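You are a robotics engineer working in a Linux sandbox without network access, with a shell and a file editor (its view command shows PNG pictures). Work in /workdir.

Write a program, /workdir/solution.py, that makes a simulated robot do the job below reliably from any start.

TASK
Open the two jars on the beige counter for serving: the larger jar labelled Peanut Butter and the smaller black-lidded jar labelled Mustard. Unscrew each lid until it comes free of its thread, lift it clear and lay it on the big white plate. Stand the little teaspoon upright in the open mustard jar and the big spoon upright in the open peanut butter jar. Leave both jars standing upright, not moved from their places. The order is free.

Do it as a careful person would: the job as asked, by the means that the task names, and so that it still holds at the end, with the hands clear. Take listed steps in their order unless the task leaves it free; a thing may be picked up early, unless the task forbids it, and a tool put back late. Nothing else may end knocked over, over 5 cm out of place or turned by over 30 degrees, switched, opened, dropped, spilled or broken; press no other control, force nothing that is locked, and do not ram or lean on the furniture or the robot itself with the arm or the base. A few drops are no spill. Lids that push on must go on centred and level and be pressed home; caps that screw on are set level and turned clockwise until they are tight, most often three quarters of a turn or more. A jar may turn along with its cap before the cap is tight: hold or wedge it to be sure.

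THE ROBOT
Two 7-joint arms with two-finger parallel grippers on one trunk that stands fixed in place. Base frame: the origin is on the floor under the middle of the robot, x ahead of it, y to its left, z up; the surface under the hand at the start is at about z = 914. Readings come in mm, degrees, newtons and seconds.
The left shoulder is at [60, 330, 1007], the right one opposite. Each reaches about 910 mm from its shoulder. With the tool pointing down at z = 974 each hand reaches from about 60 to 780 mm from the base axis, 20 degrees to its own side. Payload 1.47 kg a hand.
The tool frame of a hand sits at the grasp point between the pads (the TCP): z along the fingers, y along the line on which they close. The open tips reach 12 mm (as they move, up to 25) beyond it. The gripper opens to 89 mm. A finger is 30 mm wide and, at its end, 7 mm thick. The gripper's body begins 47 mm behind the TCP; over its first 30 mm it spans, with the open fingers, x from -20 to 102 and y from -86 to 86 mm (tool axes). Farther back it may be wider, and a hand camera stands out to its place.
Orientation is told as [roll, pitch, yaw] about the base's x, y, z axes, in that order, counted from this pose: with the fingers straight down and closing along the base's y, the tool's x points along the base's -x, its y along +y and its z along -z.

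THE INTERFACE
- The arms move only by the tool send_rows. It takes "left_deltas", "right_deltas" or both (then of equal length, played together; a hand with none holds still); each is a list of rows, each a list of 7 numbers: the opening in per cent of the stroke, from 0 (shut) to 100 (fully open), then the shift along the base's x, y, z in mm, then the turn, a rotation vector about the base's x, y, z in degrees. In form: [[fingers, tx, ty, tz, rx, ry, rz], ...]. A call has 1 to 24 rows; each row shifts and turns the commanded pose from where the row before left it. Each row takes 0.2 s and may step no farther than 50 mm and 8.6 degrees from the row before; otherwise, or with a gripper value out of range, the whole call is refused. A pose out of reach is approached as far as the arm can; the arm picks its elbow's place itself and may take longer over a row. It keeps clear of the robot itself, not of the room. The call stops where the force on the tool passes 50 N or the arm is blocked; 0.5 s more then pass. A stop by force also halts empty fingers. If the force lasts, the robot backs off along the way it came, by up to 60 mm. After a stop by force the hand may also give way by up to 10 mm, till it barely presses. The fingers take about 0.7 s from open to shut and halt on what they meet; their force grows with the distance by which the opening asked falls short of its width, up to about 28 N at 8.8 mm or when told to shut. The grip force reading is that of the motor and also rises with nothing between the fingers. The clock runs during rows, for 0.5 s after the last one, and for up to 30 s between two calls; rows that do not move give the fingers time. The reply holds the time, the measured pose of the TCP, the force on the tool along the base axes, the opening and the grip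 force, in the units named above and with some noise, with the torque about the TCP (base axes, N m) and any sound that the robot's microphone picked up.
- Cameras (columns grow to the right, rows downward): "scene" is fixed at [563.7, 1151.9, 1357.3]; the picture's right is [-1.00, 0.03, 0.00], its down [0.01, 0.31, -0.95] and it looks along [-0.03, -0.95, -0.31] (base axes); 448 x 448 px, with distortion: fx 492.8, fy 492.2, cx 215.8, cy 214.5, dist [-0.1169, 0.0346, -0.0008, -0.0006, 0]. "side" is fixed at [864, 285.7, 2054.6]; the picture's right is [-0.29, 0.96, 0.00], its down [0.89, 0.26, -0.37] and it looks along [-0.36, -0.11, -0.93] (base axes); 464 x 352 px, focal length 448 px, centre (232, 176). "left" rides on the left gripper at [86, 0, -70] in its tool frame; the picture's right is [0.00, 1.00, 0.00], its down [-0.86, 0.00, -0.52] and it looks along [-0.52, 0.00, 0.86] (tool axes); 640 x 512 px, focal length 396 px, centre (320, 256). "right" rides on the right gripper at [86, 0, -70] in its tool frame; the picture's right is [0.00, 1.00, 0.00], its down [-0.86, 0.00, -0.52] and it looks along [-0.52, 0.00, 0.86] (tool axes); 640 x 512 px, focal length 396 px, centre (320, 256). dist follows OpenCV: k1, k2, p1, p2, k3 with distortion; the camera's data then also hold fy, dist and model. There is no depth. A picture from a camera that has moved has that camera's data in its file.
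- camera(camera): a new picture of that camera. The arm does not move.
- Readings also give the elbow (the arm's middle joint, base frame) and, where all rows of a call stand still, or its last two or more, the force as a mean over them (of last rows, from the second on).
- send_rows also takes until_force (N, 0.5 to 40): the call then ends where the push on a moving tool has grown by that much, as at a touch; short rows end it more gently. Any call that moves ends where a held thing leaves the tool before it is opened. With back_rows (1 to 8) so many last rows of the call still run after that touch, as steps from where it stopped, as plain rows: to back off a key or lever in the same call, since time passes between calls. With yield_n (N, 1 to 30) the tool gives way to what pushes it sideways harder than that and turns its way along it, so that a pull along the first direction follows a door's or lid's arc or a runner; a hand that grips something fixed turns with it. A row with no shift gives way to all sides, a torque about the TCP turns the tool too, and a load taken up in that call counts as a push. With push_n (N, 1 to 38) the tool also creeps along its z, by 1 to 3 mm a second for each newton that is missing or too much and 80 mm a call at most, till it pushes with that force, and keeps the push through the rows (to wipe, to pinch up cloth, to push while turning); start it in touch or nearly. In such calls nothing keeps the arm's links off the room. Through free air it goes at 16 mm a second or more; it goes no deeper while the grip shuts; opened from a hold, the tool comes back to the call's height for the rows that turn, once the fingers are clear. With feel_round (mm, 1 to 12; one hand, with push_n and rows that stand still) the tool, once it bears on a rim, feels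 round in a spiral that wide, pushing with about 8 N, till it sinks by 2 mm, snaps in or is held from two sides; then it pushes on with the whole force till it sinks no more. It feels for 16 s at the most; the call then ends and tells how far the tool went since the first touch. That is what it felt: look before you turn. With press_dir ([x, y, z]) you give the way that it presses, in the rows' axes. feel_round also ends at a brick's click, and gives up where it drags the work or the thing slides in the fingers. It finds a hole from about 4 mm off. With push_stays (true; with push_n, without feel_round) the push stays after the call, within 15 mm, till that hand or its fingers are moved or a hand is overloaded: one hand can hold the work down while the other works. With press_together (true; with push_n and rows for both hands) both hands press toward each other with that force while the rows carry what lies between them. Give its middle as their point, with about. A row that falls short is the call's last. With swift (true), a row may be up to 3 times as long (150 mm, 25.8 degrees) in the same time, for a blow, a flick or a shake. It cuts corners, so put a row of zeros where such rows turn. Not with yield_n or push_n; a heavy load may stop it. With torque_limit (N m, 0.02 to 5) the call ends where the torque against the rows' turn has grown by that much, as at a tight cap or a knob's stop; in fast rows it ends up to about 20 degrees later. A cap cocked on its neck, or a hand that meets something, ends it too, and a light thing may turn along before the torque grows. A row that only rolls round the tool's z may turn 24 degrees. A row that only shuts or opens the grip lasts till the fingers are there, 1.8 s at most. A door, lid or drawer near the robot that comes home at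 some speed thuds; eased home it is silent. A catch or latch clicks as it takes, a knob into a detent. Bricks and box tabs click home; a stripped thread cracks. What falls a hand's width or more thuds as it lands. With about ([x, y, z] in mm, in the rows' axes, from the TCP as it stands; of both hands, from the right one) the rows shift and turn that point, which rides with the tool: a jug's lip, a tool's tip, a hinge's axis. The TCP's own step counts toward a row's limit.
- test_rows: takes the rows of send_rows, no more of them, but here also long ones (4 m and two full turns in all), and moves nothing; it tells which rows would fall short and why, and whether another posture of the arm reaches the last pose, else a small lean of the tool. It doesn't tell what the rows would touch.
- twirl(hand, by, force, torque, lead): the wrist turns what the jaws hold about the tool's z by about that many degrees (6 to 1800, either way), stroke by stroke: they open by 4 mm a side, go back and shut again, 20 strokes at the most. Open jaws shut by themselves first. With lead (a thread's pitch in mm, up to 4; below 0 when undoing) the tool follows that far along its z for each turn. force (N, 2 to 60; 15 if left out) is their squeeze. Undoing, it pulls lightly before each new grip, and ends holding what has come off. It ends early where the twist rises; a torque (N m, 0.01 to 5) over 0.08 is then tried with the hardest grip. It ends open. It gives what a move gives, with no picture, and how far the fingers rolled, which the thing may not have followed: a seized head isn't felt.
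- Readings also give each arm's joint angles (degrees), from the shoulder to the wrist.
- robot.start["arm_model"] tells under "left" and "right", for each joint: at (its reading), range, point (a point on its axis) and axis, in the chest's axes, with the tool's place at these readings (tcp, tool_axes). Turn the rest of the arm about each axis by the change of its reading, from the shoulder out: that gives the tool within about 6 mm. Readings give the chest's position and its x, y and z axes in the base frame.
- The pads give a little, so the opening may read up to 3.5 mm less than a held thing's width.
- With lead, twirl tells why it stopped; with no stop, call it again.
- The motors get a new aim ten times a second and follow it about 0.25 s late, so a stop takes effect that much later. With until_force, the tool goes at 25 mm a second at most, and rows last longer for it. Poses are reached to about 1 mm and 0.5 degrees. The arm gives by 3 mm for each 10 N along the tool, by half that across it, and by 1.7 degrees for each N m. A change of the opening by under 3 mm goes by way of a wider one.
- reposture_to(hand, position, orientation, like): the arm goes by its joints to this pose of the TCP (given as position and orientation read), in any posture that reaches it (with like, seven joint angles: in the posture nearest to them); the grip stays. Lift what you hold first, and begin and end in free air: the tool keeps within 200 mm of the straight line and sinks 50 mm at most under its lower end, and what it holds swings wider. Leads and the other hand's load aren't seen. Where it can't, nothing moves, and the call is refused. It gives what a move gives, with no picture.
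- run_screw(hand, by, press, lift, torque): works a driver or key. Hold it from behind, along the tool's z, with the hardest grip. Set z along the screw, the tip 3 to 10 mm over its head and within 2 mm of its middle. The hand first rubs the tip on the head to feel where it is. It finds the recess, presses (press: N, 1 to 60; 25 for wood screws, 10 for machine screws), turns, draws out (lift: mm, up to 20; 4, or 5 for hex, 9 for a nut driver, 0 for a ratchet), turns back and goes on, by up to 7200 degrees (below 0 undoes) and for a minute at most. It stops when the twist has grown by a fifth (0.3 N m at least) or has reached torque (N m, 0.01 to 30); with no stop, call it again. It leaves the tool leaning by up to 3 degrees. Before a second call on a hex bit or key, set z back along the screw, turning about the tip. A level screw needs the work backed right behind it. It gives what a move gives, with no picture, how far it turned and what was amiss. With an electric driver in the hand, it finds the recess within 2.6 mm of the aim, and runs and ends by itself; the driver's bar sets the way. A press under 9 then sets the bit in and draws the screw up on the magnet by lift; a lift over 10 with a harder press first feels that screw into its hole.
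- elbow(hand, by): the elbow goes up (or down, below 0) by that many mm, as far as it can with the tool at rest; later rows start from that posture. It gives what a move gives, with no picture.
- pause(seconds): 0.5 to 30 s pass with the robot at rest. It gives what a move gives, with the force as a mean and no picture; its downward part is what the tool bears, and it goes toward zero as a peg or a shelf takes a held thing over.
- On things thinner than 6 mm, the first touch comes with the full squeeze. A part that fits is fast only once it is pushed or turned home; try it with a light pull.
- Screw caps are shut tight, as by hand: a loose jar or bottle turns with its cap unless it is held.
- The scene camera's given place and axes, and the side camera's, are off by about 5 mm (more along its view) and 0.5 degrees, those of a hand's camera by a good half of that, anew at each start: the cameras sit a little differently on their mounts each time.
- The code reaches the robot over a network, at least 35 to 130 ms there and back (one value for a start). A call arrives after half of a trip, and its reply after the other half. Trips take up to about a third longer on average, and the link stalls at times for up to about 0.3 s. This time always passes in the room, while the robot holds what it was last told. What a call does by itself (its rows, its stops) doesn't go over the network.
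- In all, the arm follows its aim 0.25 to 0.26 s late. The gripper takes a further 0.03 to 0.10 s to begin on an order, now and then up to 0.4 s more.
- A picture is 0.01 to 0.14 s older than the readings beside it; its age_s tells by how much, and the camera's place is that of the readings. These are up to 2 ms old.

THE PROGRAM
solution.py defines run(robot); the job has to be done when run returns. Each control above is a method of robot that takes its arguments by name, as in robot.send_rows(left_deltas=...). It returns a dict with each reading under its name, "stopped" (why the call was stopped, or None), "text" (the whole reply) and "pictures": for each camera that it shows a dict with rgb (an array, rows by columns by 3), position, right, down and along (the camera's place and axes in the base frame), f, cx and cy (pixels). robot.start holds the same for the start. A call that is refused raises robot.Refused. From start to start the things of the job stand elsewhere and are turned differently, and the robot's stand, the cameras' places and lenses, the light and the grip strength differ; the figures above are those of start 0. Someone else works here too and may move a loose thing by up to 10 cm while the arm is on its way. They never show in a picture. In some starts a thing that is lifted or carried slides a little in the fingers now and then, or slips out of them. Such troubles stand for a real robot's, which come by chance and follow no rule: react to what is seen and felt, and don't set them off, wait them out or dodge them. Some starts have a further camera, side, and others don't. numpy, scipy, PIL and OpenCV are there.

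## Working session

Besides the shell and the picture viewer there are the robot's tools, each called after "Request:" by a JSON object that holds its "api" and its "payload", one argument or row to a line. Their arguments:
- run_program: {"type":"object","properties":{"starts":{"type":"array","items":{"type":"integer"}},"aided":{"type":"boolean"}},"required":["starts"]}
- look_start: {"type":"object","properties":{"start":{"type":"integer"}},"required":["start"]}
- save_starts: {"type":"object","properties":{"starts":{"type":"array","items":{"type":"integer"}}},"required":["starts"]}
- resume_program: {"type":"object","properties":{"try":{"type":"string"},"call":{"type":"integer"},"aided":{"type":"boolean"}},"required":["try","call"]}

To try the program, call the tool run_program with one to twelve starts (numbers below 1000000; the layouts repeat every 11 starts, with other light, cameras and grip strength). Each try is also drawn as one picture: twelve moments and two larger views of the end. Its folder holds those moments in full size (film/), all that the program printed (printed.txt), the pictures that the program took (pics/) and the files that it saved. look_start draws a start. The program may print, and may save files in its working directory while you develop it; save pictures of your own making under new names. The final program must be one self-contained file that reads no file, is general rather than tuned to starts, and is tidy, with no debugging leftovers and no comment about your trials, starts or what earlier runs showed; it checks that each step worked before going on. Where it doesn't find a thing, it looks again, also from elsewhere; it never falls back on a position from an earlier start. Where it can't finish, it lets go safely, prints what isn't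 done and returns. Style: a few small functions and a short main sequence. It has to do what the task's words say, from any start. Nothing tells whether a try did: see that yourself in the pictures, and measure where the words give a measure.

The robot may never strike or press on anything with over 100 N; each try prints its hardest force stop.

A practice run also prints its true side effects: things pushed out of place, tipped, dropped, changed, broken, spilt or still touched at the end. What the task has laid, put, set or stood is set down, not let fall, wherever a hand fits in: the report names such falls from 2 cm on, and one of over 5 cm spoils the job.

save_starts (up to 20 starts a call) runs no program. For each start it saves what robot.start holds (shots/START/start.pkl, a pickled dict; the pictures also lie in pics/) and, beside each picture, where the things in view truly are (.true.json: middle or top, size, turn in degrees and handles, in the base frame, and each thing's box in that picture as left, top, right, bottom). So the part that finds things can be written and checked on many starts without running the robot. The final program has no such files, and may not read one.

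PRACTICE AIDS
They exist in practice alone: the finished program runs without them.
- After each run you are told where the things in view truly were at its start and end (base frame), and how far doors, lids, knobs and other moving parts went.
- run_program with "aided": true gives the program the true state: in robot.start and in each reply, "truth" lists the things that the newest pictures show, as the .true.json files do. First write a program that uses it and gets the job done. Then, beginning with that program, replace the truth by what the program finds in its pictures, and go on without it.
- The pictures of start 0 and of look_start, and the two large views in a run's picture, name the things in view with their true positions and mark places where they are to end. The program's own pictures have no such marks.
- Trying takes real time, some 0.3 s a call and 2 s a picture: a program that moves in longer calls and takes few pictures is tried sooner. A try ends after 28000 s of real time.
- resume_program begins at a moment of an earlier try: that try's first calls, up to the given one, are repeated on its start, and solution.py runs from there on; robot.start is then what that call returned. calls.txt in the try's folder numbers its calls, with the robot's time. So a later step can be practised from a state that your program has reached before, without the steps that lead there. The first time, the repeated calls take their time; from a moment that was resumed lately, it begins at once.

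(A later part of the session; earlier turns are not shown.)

View /tmp/m.png

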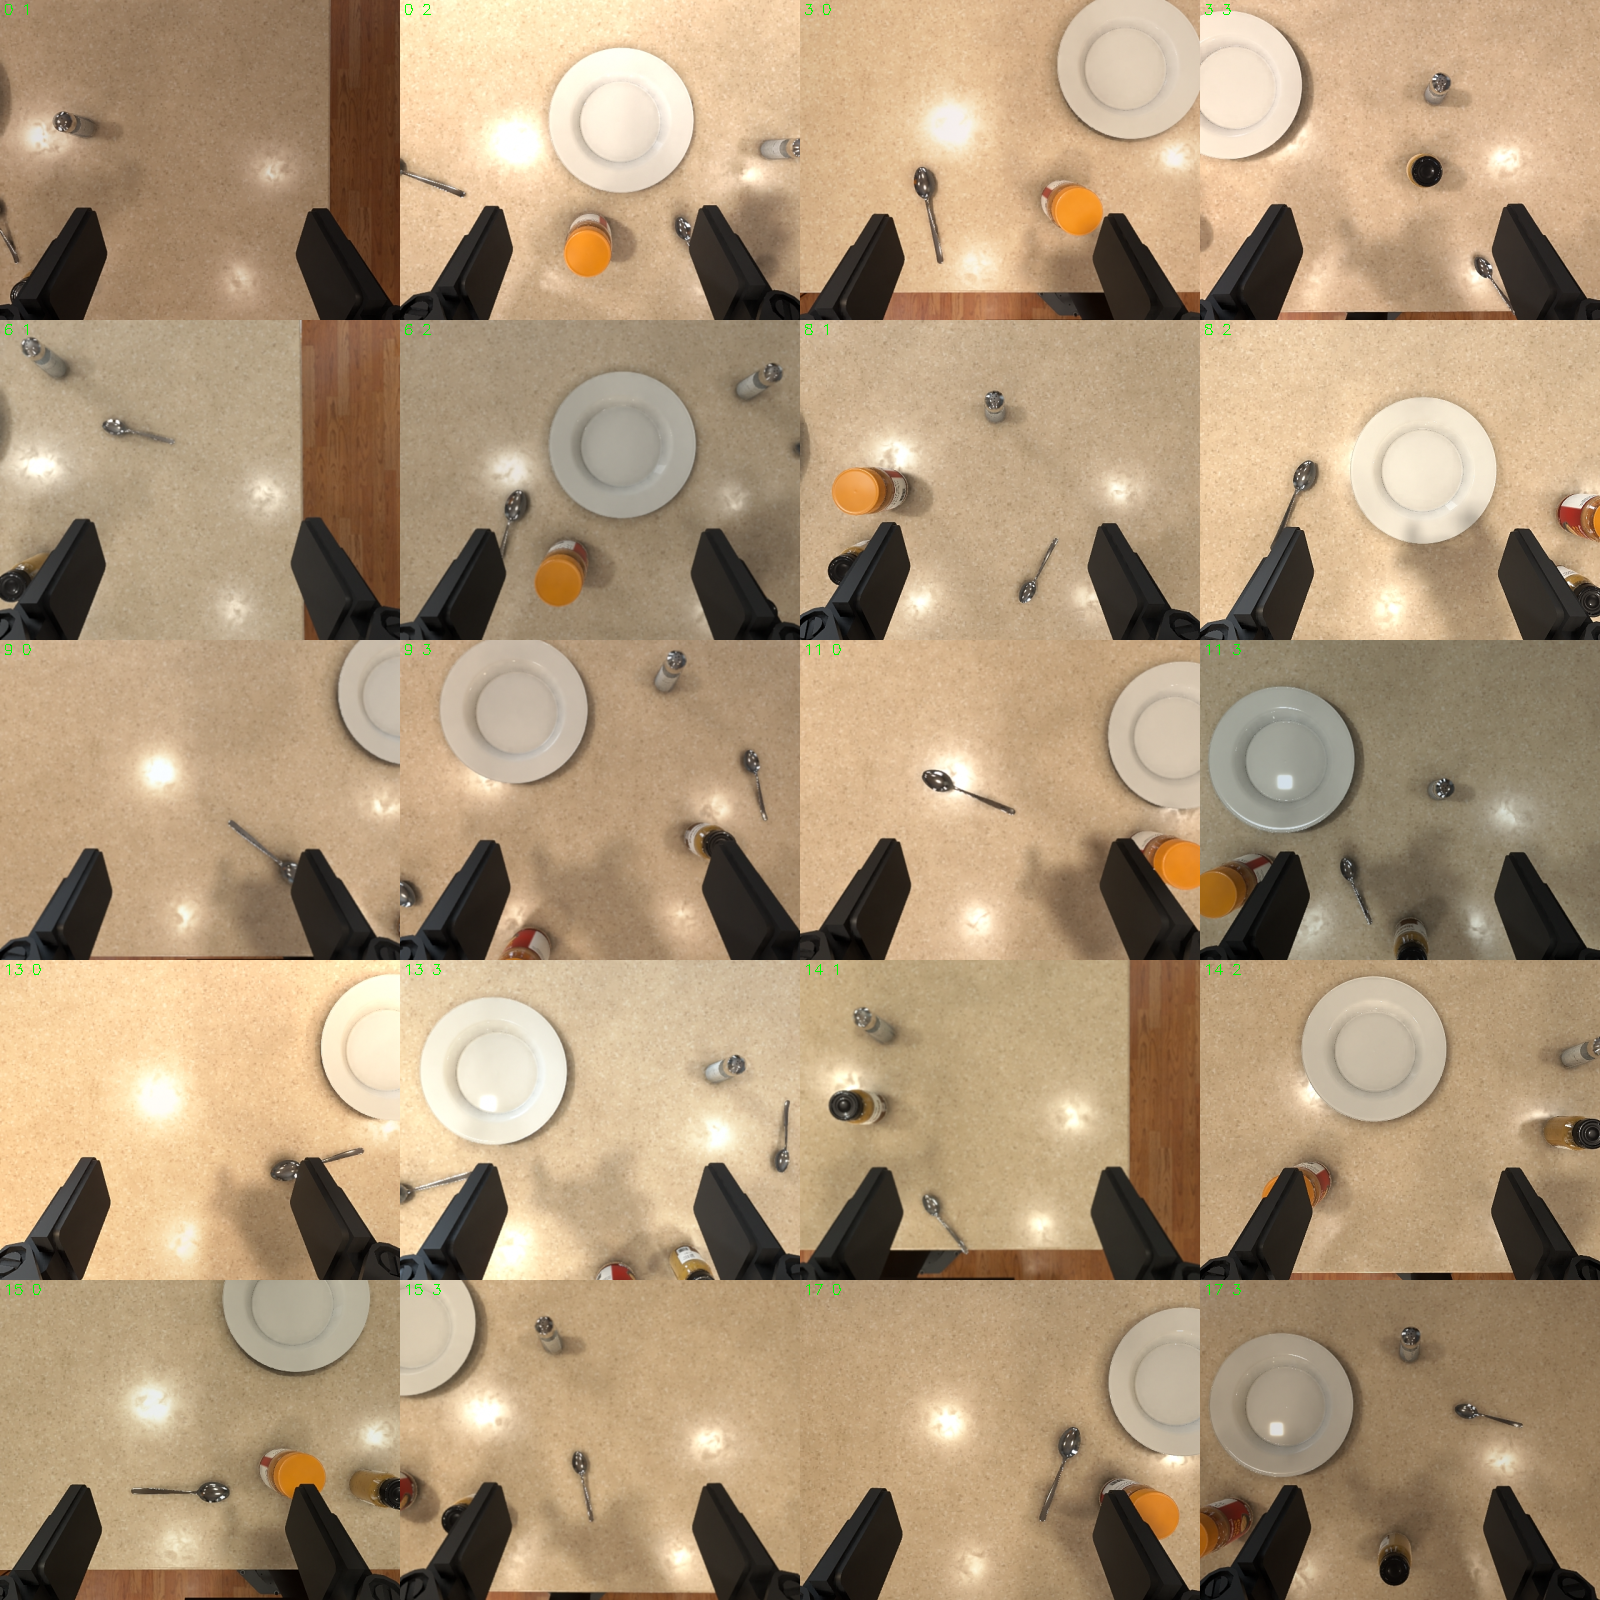

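```bash
cd /workdir; ls; ls src dev; wc -l src/*.py; cat dev/build.sh; cat src/a_head.py src/b_arm.py
```

```text
__pycache__
dev
pics
runs
shots
solution.py
src
start0
dev:
a.png
aided.py
b.png
body.py
build.sh
e1.py
e2.py
e3.py
e4.py
exp.py
fake.py
kin.py
lay.py
lib0.py
load.py
m0.png
m1.png
m2.png
m3.png
mont.py
ov.py
ov2.py
ov3.py
ov4.py
plantest.py
showlog.py
spoonviews.pkl
st0.py
t1.py
t2.py
trace.py

src:
a_head.py
b_arm.py
c_plan.py
e_scene.py
f_skills.py
g_main.py
  125 src/a_head.py
  204 src/b_arm.py
  200 src/c_plan.py
   94 src/e_scene.py
  346 src/f_skills.py
   39 src/g_main.py
 1008 total
#!/bin/bash
# build.sh UPTO_LETTER [extra files...]  -> solution.py
u=$1; shift
out=/workdir/solution.py; : > $out
for f in /workdir/src/*.py; do b=$(basename $f); [[ ! "${b:0:1}" > "$u" ]] && cat $f >> $out; done
for f in "$@"; do cat $f >> $out; done
python -m py_compile $out
"""Open the two jars, lay their lids on the plate and stand a spoon in each jar.

One hand holds a jar from the side while the other unscrews its lid from above. Things are
found with the hand cameras, and every motion is planned on a ball model of the arms.
Lengths are in mm and angles in degrees; a pose is a 4 x 4 matrix in the base frame.
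"""
import itertools
import math
import warnings
from collections import Counter
from dataclasses import dataclass, replace
from typing import NamedTuple

import cv2
import numpy as np
from scipy.optimize import least_squares
from scipy.sparse.csgraph import dijkstra
from scipy.spatial.distance import cdist
from scipy.spatial.transform import Rotation

COUNTER = 914.0
OPEN = 89.0
WELL_RADIUS, WELL_FLOOR, JAR_FLOOR = 79, 6, 4


@dataclass(frozen=True)
class Round:
    name: str
    radius: float
    height: float

    def balls(self):
        return np.array([(0, 0, self.height / 2, self.radius)])


@dataclass(frozen=True)
class Spoon:
    name: str
    length: float

    def balls(self):
        return np.array([(-82, 0, 2, 12), (-50, 0, 4, 12), (-17, 0, 8, 12), (17, 0, 12, 12),
                         (52, 0, 8, 20), (76, 0, 8, 20)]) * self.length / 189


@dataclass(frozen=True)
class Jar(Round):
    lid: Round
    lid_seat: float
    spoon: Spoon


MUSTARD = Jar("mustard jar", 30, 86, Round("black lid", 25.5, 13), 76, Spoon("teaspoon", 140))
PEANUT = Jar("peanut butter jar", 39, 110, Round("orange lid", 36.8, 20), 93,
             Spoon("big spoon", 189))
JARS = (MUSTARD, PEANUT)
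PLATE, SHAKER = Round("plate", 134, 25), Round("shaker", 24, 90)


class Place(NamedTuple):
    """Where the underside of a thing is, above the counter; a spoon heads toward its bowl."""
    x: float
    y: float
    height: float = 0.0
    heading: float = 0.0

    @property
    def frame(self):
        return shift(self.x, self.y, COUNTER + self.height) @ turn("z", self.heading)

    def distance(self, other):
        return math.dist(self[:2], other[:2])

    def moved(self, way, azimuth, spin=0):
        x, y, _ = way * direction(azimuth)
        return Place(self.x + x, self.y + y, self.height, self.heading + spin)


class Trouble(Exception):
    """A step did not work out."""


# ---------------------------------------------------------------- geometry

def direction(azimuth):
    return np.array([math.cos(math.radians(azimuth)), math.sin(math.radians(azimuth)), 0.0])


def shift(x=0.0, y=0.0, z=0.0):
    pose = np.eye(4)
    pose[:3, 3] = x, y, z
    return pose


def turn(axis, angle):
    pose = np.eye(4)
    pose[:3, :3] = Rotation.from_euler(axis, angle, degrees=True).as_matrix()
    return pose


def aim(azimuth, pitch):
    """Tool turned so that the fingers point to azimuth, pitch below level, camera on top."""
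    return turn("zyz", (180, pitch + 90, azimuth))


def apply(pose, points):
    return points @ np.swapaxes(pose[..., :3, :3], -1, -2) + pose[..., None, :3, 3]


def move_balls(pose, balls):
    return np.column_stack([apply(pose, balls[:, :3]), balls[:, 3]])


def step_between(start, end):
    """Shift and rotation vector, in base axes, that lead from one pose to another."""
    spin = end[..., :3, :3] @ np.swapaxes(start[..., :3, :3], -1, -2)
    return np.concatenate([end[..., :3, 3] - start[..., :3, 3],
                           Rotation.from_matrix(spin).as_rotvec(degrees=True)], -1)


def tip_reach(gap):
    """How far the finger tips stand beyond the TCP at an opening."""
    return math.sqrt(55 ** 2 - (gap / 2 - 9) ** 2) - 30


# ---------------------------------------------------------------- the arms

# Capsules (link, end, end, radius) of the right arm stretched upward, from its shoulder.
CAPSULES = [
    (0, (0, 0, -120), (0, 0, 0), 56), (0, (0, 0, 0), (0, 80, 0), 52),
    (1, (0, 85, 0), (0, 75, 90), 46), (1, (0, 75, 90), (0, 0, 160), 48),
    (2, (0, 0, 190), (0, 0, 250), 48), (2, (52, 10, 293), (52, -65, 293), 48),
    (3, (52, -70, 293), (-25, -60, 360), 44), (3, (-25, -40, 365), (-25, 0, 400), 46),
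    (4, (-25, 0, 420), (-25, 0, 495), 44), (4, (-25, -20, 500), (-25, -65, 570), 32),
    (4, (-25, -65, 600), (-25, -65, 640), 34), (5, (-25, -50, 635), (-25, 20, 635), 42),
    (5, (-50, 0, 645), (-101, 0, 630), 42), (5, (-101, 0, 660), (-101, 0, 690), 42)]
# Balls (x, y, z, radius) of the hand in the tool frame: body, box at its back, camera.
HAND = [(4, y, -68, 24) for y in (-28, 0, 28)] + [
    (2, -22, -95, 33), (2, 22, -95, 33), (0, -12, -128, 39), (0, 12, -128, 39),
    (0, -10, -162, 42), (0, 10, -162, 42), (92, 0, -78, 22), (60, 0, -104, 14)] + [
    (-42, y, z, 17) for y in (-9, 9) for z in (-85, -104)]
FINGER_BALLS = 8
TOOL_DOWN = np.diag([-1.0, 1.0, -1.0])


def hand_balls(gap):
    """The hand's balls at an opening; those of the fingers come last."""
    tip, half = tip_reach(gap), gap / 2
    links = [(0, side * (half + y), tip - z, 13)
             for side in (-1, 1) for y, z in ((13, 42), (24, 58), (31, 74))]
    fingers = [(x, side * (half + 6), tip - z, 9)
               for side in (-1, 1) for x in (-7, 7) for z in (8, 25)]
    return np.array(HAND + links + fingers, float)


class Kinematics:
    """Joint model of one arm, for many postures at a time."""

    def __init__(self, start, side):
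        model, chest = start["arm_model"][side], np.array(start["chest position"])
        self.zero, self.limits = np.array(model["at"]), np.array(model["range"])
        self.points, self.axes = np.array(model["point"]) + chest, np.array(model["axis"])
        self.axes /= np.linalg.norm(self.axes, axis=1, keepdims=True)
        self.tool = shift(*(chest + model["tcp"]))
        self.tool[:3, :3] = Rotation.from_matrix(np.transpose(model["tool_axes"])).as_matrix()
        self.shoulder = self.points[0]
        self.mirror = 1 if side == "right" else -1
        balls = [(link, *point, radius) for link, a, b, radius in CAPSULES
                 for point in np.linspace(a, b, 2 + int(math.dist(a, b) / 45))]
        balls = np.array(balls)
        self.ball_links, self.ball_radii = balls[:, 0].astype(int), balls[:, 4]
        upright = balls[:, None, 1:4] * (1, self.mirror, 1) + self.shoulder
        self.ball_centres = apply(np.linalg.inv(self.links(np.zeros((1, 7)))[0, self.ball_links]),
                                  upright)

    def links(self, joints):
        """Displacement of each link, (N, 7, 4, 4), for postures (N, 7)."""
        cross = np.cross(np.eye(3), self.axes[:, None])
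        angle = np.radians(joints - self.zero)[..., None, None]
        frames = np.tile(np.eye(4), (len(joints), 7, 1, 1))
        frames[..., :3, :3] += np.sin(angle) * cross + (1 - np.cos(angle)) * (cross @ cross)
        frames[..., :3, 3] = self.points - (frames[..., :3, :3] @ self.points[..., None])[..., 0]
        for link in range(1, 7):
            frames[:, link] = frames[:, link - 1] @ frames[:, link]
        return frames

    def poses(self, joints):
        return self.links(joints)[:, 6] @ self.tool

    def solve(self, joints, targets, rounds):
        """Go from these postures to the target poses by least joint motion, as the arm does."""
        weights = np.repeat([1 / 1000, math.pi / 180], 3)
        for _ in range(rounds):
            frames = self.links(joints)
            tool = frames[:, 6] @ self.tool
            axes = (frames[..., :3, :3] @ self.axes[..., None])[..., 0]
            levers = tool[:, None, :3, 3] - apply(frames, self.points[:, None])[:, :, 0]
            jacobian = np.concatenate([np.cross(axes, levers) / 1000, axes], 2)
            normal = np.swapaxes(jacobian, 1, 2) @ jacobian + 1e-4 * np.eye(6)
            miss = step_between(tool, targets) * weights
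            change = np.degrees(jacobian @ np.linalg.solve(normal, miss[..., None]))[..., 0]
            change /= np.maximum(1, np.abs(change).max(1, keepdims=True) / 25)
            joints = np.clip(joints + change, *self.limits.T)
        miss = np.abs(step_between(self.poses(joints), targets)).max(1)
        return joints, miss < 0.5

    def seeds(self, targets, rng):
        """Random elbow-up postures that face the targets."""
        joints = rng.uniform((-25, 0, -45, 50, -150, -30, -150), (25, 55, 45, 130, 150, 150, 150),
                             (len(targets), 7))
        way = targets[:, :2, 3] - self.shoulder[:2]
        joints[:, 0] += self.mirror * np.degrees(np.arctan2(way[:, 1], way[:, 0]))
        return joints

    def balls(self, joints, gap, load=()):
        """Centres (N, M, 3) and radii (M) of the balls of the links, a load and the hand."""
        frames = self.links(joints)
        riding = np.vstack([np.reshape(load, (-1, 4)), hand_balls(gap)])
        centres = np.concatenate([apply(frames[:, self.ball_links], self.ball_centres)[:, :, 0],
                                  apply(frames[:, 6] @ self.tool, riding[:, :3])], 1)
        return centres, np.concatenate([self.ball_radii, riding[:, 3]])

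    def strain(self, joints):
        """Cost of postures that lie near a joint limit, at full stretch or twisted."""
        spare = np.minimum(joints - self.limits[:, 0], self.limits[:, 1] - joints).min(-1)
        return (np.maximum(0, 14 - spare) ** 2 / 3 + np.maximum(0, 48 - joints[..., 3]) ** 2 / 14
                + np.maximum(0, 25 - np.abs(joints[..., 5])) / 2
                + np.maximum(0, np.abs(joints[..., 2]) - 25) / 8
                + np.maximum(0, np.abs(joints[..., 4]) - 110) / 12)


class Hold(NamedTuple):
    """A thing in a hand: the tool's pose in the thing's frame, and its width there."""
    thing: object
    grip: np.ndarray
    width: float


class Arm:
    """One arm of the robot: its readings, its commanded pose and its simple motions."""

    def __init__(self, robot, side, readings):
        self.robot, self.side, self.readings = robot, side, readings
        self.model = Kinematics(robot.start, side)
        self.commanded, self.opening = self.pose, OPEN
        self.hold = self.other = None

    def reading(self, name):
        return np.array(self.readings[f"{self.side}_{name}"], float)

    @property
    def pose(self):
        pose = shift(*self.reading("position"))
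        pose[:3, :3] = turn("xyz", self.reading("orientation"))[:3, :3] @ TOOL_DOWN
        return pose

    @property
    def joints(self):
        return self.reading("joint angles")

    @property
    def gap(self):
        return float(self.reading("finger_gap"))

    @property
    def load(self):
        """Balls around the held thing, in the tool frame."""
        if self.hold is None:
            return ()
        return move_balls(np.linalg.inv(self.hold.grip), self.hold.thing.balls())

    def send(self, rows, **options):
        """Play rows; return why they were stopped, or None."""
        self.readings.update(self.robot.send_rows(**{f"{self.side}_deltas": rows}, **options))
        if self.readings["stopped"]:
            self.commanded = self.pose
        return self.readings["stopped"]

    def follow(self, poses, speed=100, spin=35, **options):
        """Pass through the poses on straight lines, at speed mm and spin degrees a second."""
        rows = []
        for pose in poses:
            step = step_between(self.commanded, pose)
            seconds = max(np.linalg.norm(step[:3]) / speed, np.linalg.norm(step[3:]) / spin)
            count = max(1, math.ceil(seconds / 0.2))
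            rows += [[100 * self.opening / OPEN, *(step / count).tolist()]] * count
            self.commanded = pose
        for first in range(0, len(rows), 24):
            stopped = self.send(rows[first:first + 24], **options)
            if stopped:
                return stopped
        return None

    def glide(self, *poses, **options):
        """Like follow, where nothing ought to be in the way."""
        stopped = self.follow(poses, **options)
        if stopped or np.linalg.norm(self.pose[:3, 3] - poses[-1][:3, 3]) > 8:
            raise Trouble(f"the {self.side} hand did not get through: {stopped}")

    def settle(self, pose):
        """Take out what the tool is still off a pose that it was sent to."""
        self.rest()
        miss = pose[:3, 3] - self.pose[:3, 3]
        if np.linalg.norm(miss) > 0.8:
            self.follow([shift(*miss) @ self.commanded])

    def rest(self):
        """Stand still for a moment; return the mean force on the tool."""
        self.readings.update(self.robot.pause(seconds=0.5))
        return self.reading("mean force")

    def grip(self, opening):
        self.opening = min(opening, OPEN)
        self.send([[100 * self.opening / OPEN, 0, 0, 0, 0, 0, 0]])
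        return self.gap

    def swing(self, joints):
        """Go by the joints to a posture."""
        pose = self.model.poses(joints[None])[0]
        with warnings.catch_warnings(action="ignore"):
            angles = Rotation.from_matrix(pose[:3, :3] @ TOOL_DOWN).as_euler("xyz", degrees=True)
        self.readings.update(self.robot.reposture_to(
            hand=self.side, position=pose[:3, 3].tolist(), orientation=angles.tolist(),
            like=joints.tolist()))
        self.commanded = self.pose if self.readings["stopped"] else pose
        if self.readings["stopped"]:
            raise Trouble(f"the {self.side} arm was stopped: {self.readings['stopped']}")
```

```bash
cd /workdir; cat src/c_plan.py src/e_scene.py
```

```text
# ---------------------------------------------------------------- planning

TRUNK = (-100.0, 0.0, 45.0, 2000.0)
PARKED = np.array([-35.0, -25.0, 0.0, 75.0, 0.0, 100.0, -40.0])
ENOUGH_ROOM = 25.0
WRIST, WRIST_REACH = 247, 715
JOINT_WEIGHTS = (4, 4, 3, 3, 1, 1, 0.3)
RNG = np.random.default_rng(0)


@dataclass
class Plan:
    """A series of tool poses with the postures in which an arm goes through them."""
    arm: Arm
    choice: object
    poses: np.ndarray
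    joints: np.ndarray
    merit: float
    partner: "Plan" = None


def merit(room, enough=ENOUGH_ROOM):
    return np.minimum(room - enough, 0) - 3 * np.maximum(0, 10 - room)


def distance_between(first, second):
    """Least distance of each of N ball sets from each of K others; fingers may near fingers."""
    (centres, radii), (others, other_radii) = first, second
    result = np.empty((len(centres), len(others)))
    for index, other in enumerate(others):
        gaps = cdist(centres.reshape(-1, 3), other).reshape(len(centres), len(radii), -1)
        gaps -= radii[:, None] + other_radii
        gaps[:, -FINGER_BALLS:, -FINGER_BALLS:] = np.inf
        result[:, index] = gaps.min((1, 2))
    return result


def room_around(arm, joints, posts, gap, travelling=False):
    """Clearance of postures from the counter, the arm itself and posts (x, y, radius, top)."""
    centres, radii = arm.model.balls(joints, gap, arm.load if travelling else ())
    links = np.pad(arm.model.ball_links, (0, len(radii) - len(arm.model.ball_links)),
                   constant_values=6)
    posts = np.vstack([posts, TRUNK])
    moving, sizes = centres[:, links > 0], radii[links > 0]
    aside = cdist(moving[..., :2].reshape(-1, 2), posts[:, :2]).reshape(len(joints), -1, len(posts))
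    aside, above = aside - posts[:, 2], moving[..., 2:] - COUNTER - posts[:, 3]
    outside = np.hypot(np.maximum(aside, 0), np.maximum(above, 0))
    room = (outside.min(2) - sizes).min(1)
    floor = moving[..., 2] - COUNTER - sizes
    room = np.minimum(room, floor[:, :None if travelling else -FINGER_BALLS].min(1) + 4)
    far, near = links >= 5, links <= 1
    own = np.linalg.norm(centres[:, far, None] - centres[:, None, near], axis=3)
    return np.minimum(room, (own - radii[far, None] - radii[near]).min((1, 2)) - 15)


def room_to_other(arm, joints, gap):
    other = arm.other.model.balls(arm.other.joints[None], arm.other.gap, arm.other.load)
    return distance_between(arm.model.balls(joints, gap, arm.load), other)[:, 0]


def plans_for(arm, scripts, posts, gap, tries=6):
    """All ways, best first, in which an arm can go through one of the scripts.

    A script is (choice, cost, poses); the arm travels to the first of its poses.
    """
    if not scripts:
        return []
    choices, costs, poses = zip(*scripts)
    poses = np.array(poses)
    wrists = (poses @ (0, 0, -WRIST, 1))[..., :3] - arm.model.shoulder
    which = np.repeat(np.flatnonzero(np.linalg.norm(wrists, axis=2).max(1) < WRIST_REACH), tries)
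    joints = arm.model.seeds(poses[which, -1], RNG)[:, None]
    room = np.full(len(which), np.inf)
    for index in reversed(range(poses.shape[1])):
        if not len(which):
            return []
        last = index == poses.shape[1] - 1
        found, good = arm.model.solve(joints[:, 0], poses[which, index], 22 if last else 6)
        good &= arm.model.strain(found) < 30
        if good.any():
            room[good] = np.minimum(room[good], room_around(arm, found[good], posts, gap))
        good &= room > 3
        joints = found[:, None] if last else np.concatenate([found[:, None], joints], 1)
        which, joints, room = which[good], joints[good], room[good]
    cost = arm.model.strain(joints).max(1) + np.abs(joints[:, 0] - arm.joints).max(1) / 80
    cost += np.abs(np.diff(joints[..., :5], axis=1)).max((1, 2), initial=0) / 15
    merits = merit(room) - cost - np.array(costs)[which]
    return [Plan(arm, choices[which[k]], poses[which[k]], joints[k], merits[k])
            for k in np.argsort(-merits)]


def best_of(plans, count, each=1):
    """The best few plans, with only so many for each choice."""
    kept, seen = [], Counter()
    for plan in sorted(plans, key=lambda plan: -plan.merit):
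        seen[plan.choice] += 1
        if seen[plan.choice] <= each:
            kept.append(plan)
    return kept[:count]


def best(plans, purpose):
    if not plans:
        raise Trouble(f"there is no way to {purpose}")
    return max(plans, key=lambda plan: plan.merit)


def paired(plans, partners, enough, cost=lambda plan, partner: 0):
    """Good plans, each with a partner's plan at whose end the other arm stays meanwhile."""
    def balls(plan):
        return plan.arm.model.balls(plan.joints, OPEN, plan.arm.load)

    pairs, top = [], -np.inf
    theirs = [balls(partner) for partner in partners]
    for plan in plans:
        own = balls(plan)
        for partner, (centres, radii) in zip(partners, theirs):
            hope = plan.merit + partner.merit - cost(plan, partner)
            if hope <= top or (room := distance_between(own, (centres[-1:], radii)).min()) < 5:
                continue
            room = min(room, distance_between((own[0][[0, -1]], own[1]), (centres, radii)).min())
            if room > enough / 3:
                pairs.append(replace(plan, partner=partner, merit=hope + merit(room, enough)))
                top = max(top, pairs[-1].merit)
    return pairs


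def way_points(arm, ends):
    """Postures to choose a path from: some near its ends, and some in between."""
    near = np.repeat(ends, 40, axis=0)
    poses = arm.model.poses(near)
    poses[:, :3, 3] += (RNG.normal((0, 0, 70), 55, (len(near), 3))
                        - RNG.uniform(0, 120, (len(near), 1)) * poses[:, :3, 2])
    near = arm.model.solve(near, poses, 5)[0]
    lifted = arm.model.solve(ends, shift(z=70) @ arm.model.poses(ends), 5)[0]
    between = RNG.dirichlet((1, 1, 0.7), 200) @ np.vstack([lifted, PARKED])
    between += RNG.normal(0, (20, 15, 15, 15, 25, 25, 25), between.shape)
    return np.clip(np.vstack([lifted, near, between, PARKED]), *(arm.model.limits + (6, -6)).T)


def find_path(arm, goal, posts):
    """Postures that lead clear of everything to the goal, by a lazily checked road map."""
    def room(joints):
        return np.minimum(room_around(arm, joints, posts, arm.gap, travelling=True),
                          room_to_other(arm, joints, arm.gap) - 5)

    def is_clear(joints):
        needed = (spare + cdist(joints, ends, w=JOINT_WEIGHTS) / 10).min(1)
        return room(joints) >= np.minimum(needed, ENOUGH_ROOM)

    ends = np.array([arm.joints, goal])
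    spare = room(ends) - 3
    nodes = way_points(arm, ends)
    nodes = np.vstack([ends, nodes[is_clear(nodes)]])
    lengths = cdist(nodes, nodes, w=JOINT_WEIGHTS) + 15
    checked = set()
    for _ in range(500):
        distance, before = dijkstra(lengths, indices=0, return_predecessors=True)
        if not np.isfinite(distance[1]):
            break
        route = [1]
        while route[0] != 0:
            route.insert(0, before[route[0]])
        for a, b in set(itertools.pairwise(route)) - checked:
            if not is_clear(np.linspace(nodes[a], nodes[b], int(lengths[a, b] / 4))).all():
                lengths[a, b] = lengths[b, a] = 0
                break
            checked.add((a, b))
        else:
            return nodes[route]
    return None


def swing_through(arm, start, end):
    """Go along a straight line of the joints, in pieces on which the tool hardly strays."""
    way = np.linspace(start, end, 9)
    places = arm.model.poses(way)[:, :3, 3]
    strays = np.linalg.norm(places - np.linspace(places[0], places[-1], 9), axis=1).max()
    if strays > 120 or places[:, 2].min() < places[[0, -1], 2].min() - 25:
        swing_through(arm, start, way[4])
        swing_through(arm, way[4], end)
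        return
    try:
        arm.swing(end)
    except arm.robot.Refused:
        arm.glide(*arm.model.poses(way[1:]), speed=150)


def travel(arm, goal, posts):
    """Bring an arm to a posture; return whether there was a free way."""
    if np.abs(goal - arm.joints).max() < 1:
        return True
    path = find_path(arm, goal, posts)
    if path is None:
        return False
    for start, end in itertools.pairwise(path):
        swing_through(arm, start, end)
    return True


# ---------------------------------------------------------------- the scene

CAMERA = shift(86, 0, -70) @ turn("y", -31.2)
SURVEY = ((620, 420), (620, -420), (660, 130), (660, -130))


class Scene:
    """The arms and what is known of the things on the counter."""

    def __init__(self, robot):
        readings = dict(robot.start)
        self.arms = left, right = Arm(robot, "left", readings), Arm(robot, "right", readings)
        left.other, right.other = right, left
        self.places = {}
        self.standing = set()

    def place(self, thing):
        if thing not in self.places:
            raise Trouble(f"the {thing.name} is not to be seen")
        return self.places[thing]

    def hand_with(self, thing):
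        return next((arm for arm in self.arms if arm.hold and arm.hold.thing == thing), None)

    def is_shut(self, jar):
        return jar.lid in self.places and self.places[jar.lid].height > PLATE.height

    def on_plate(self, lid):
        return (lid in self.places and PLATE in self.places
                and self.places[lid].distance(self.places[PLATE]) + lid.radius < WELL_RADIUS + 12)

    def posts(self, *but):
        """Upright cylinders (x, y, radius, top) around all things but the named ones."""
        posts = []
        for thing, place in self.places.items():
            if thing in but:
                continue
            if isinstance(thing, Spoon):
                posts += [(x, y, radius, place.height + 16)
                          for x, y, _, radius in move_balls(place.frame, thing.balls())]
            else:
                out = thing.spoon.length + 8 - thing.height if thing in self.standing else 0
                posts.append((*place[:2], thing.radius + out / 3, place.height + thing.height + out))
        return np.reshape(posts, (-1, 4))

    def room_for(self, thing, place, *but):
        """How far a thing would be from its nearest neighbour if it were put at a place."""
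        balls, posts = move_balls(place.frame, thing.balls()), self.posts(thing, *but)
        return (cdist(balls[:, :2], posts[:, :2]) - posts[:, 2] - balls[:, 3:]).min(initial=np.inf)

    def park(self, arm):
        if not travel(arm, PARKED, self.posts()):
            travel(arm.other, PARKED, self.posts())
            if not travel(arm, PARKED, self.posts()):
                raise Trouble(f"the {arm.side} arm cannot get out of the way")

    def go_to(self, plan, make_room=True):
        """Bring an arm to the start of its plan, after the other has got out of the way."""
        arm = plan.arm
        in_the_way = make_room and room_to_other(arm, plan.joints, OPEN).min() < 60
        if in_the_way or not travel(arm, plan.joints[0], self.posts()):
            if make_room:
                self.park(arm.other)
            if not travel(arm, plan.joints[0], self.posts()):
                raise Trouble(f"there is no free way for the {arm.side} arm")

    def views(self, arm, point, options):
        """Plans that aim a hand camera at a point; options maps (azimuth, slant, distance) to a cost."""
        scripts = [(option, cost, [shift(*point) @ aim(option[0], 90 - option[1])
                                   @ shift(z=-option[2]) @ np.linalg.inv(CAMERA)])
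                   for option, cost in options.items()]
        return plans_for(arm, scripts, self.posts(), OPEN)

    def look_down(self, spot, distance):
        arm = min(self.arms, key=lambda arm: math.dist(arm.model.shoulder[:2], spot))
        options = {(azimuth, slant, distance): abs(azimuth) / 10 + slant / 3
                   for azimuth in (-20, 0, 20) for slant in (0, 15, 30)}
        self.go_to(best(self.views(arm, (*spot, COUNTER), options), "look"))
        return take_picture(arm)

    def survey(self):
        """Look over the whole counter and find everything anew."""
        pictures = [self.look_down(spot, 480) for spot in SURVEY]
        self.places = find_all(pictures, [arm.hold.thing for arm in self.arms if arm.hold])

    def confirm(self, picture, thing):
        """Measure a thing's place once more; it has to be about where it was taken to be."""
        place = find_near(picture, thing, self.places[thing])
        if place is None or place.distance(self.places[thing]) > 15:
            raise Trouble(f"the {thing.name} is not where it was taken to be")
        self.places[thing] = place
        return place
```

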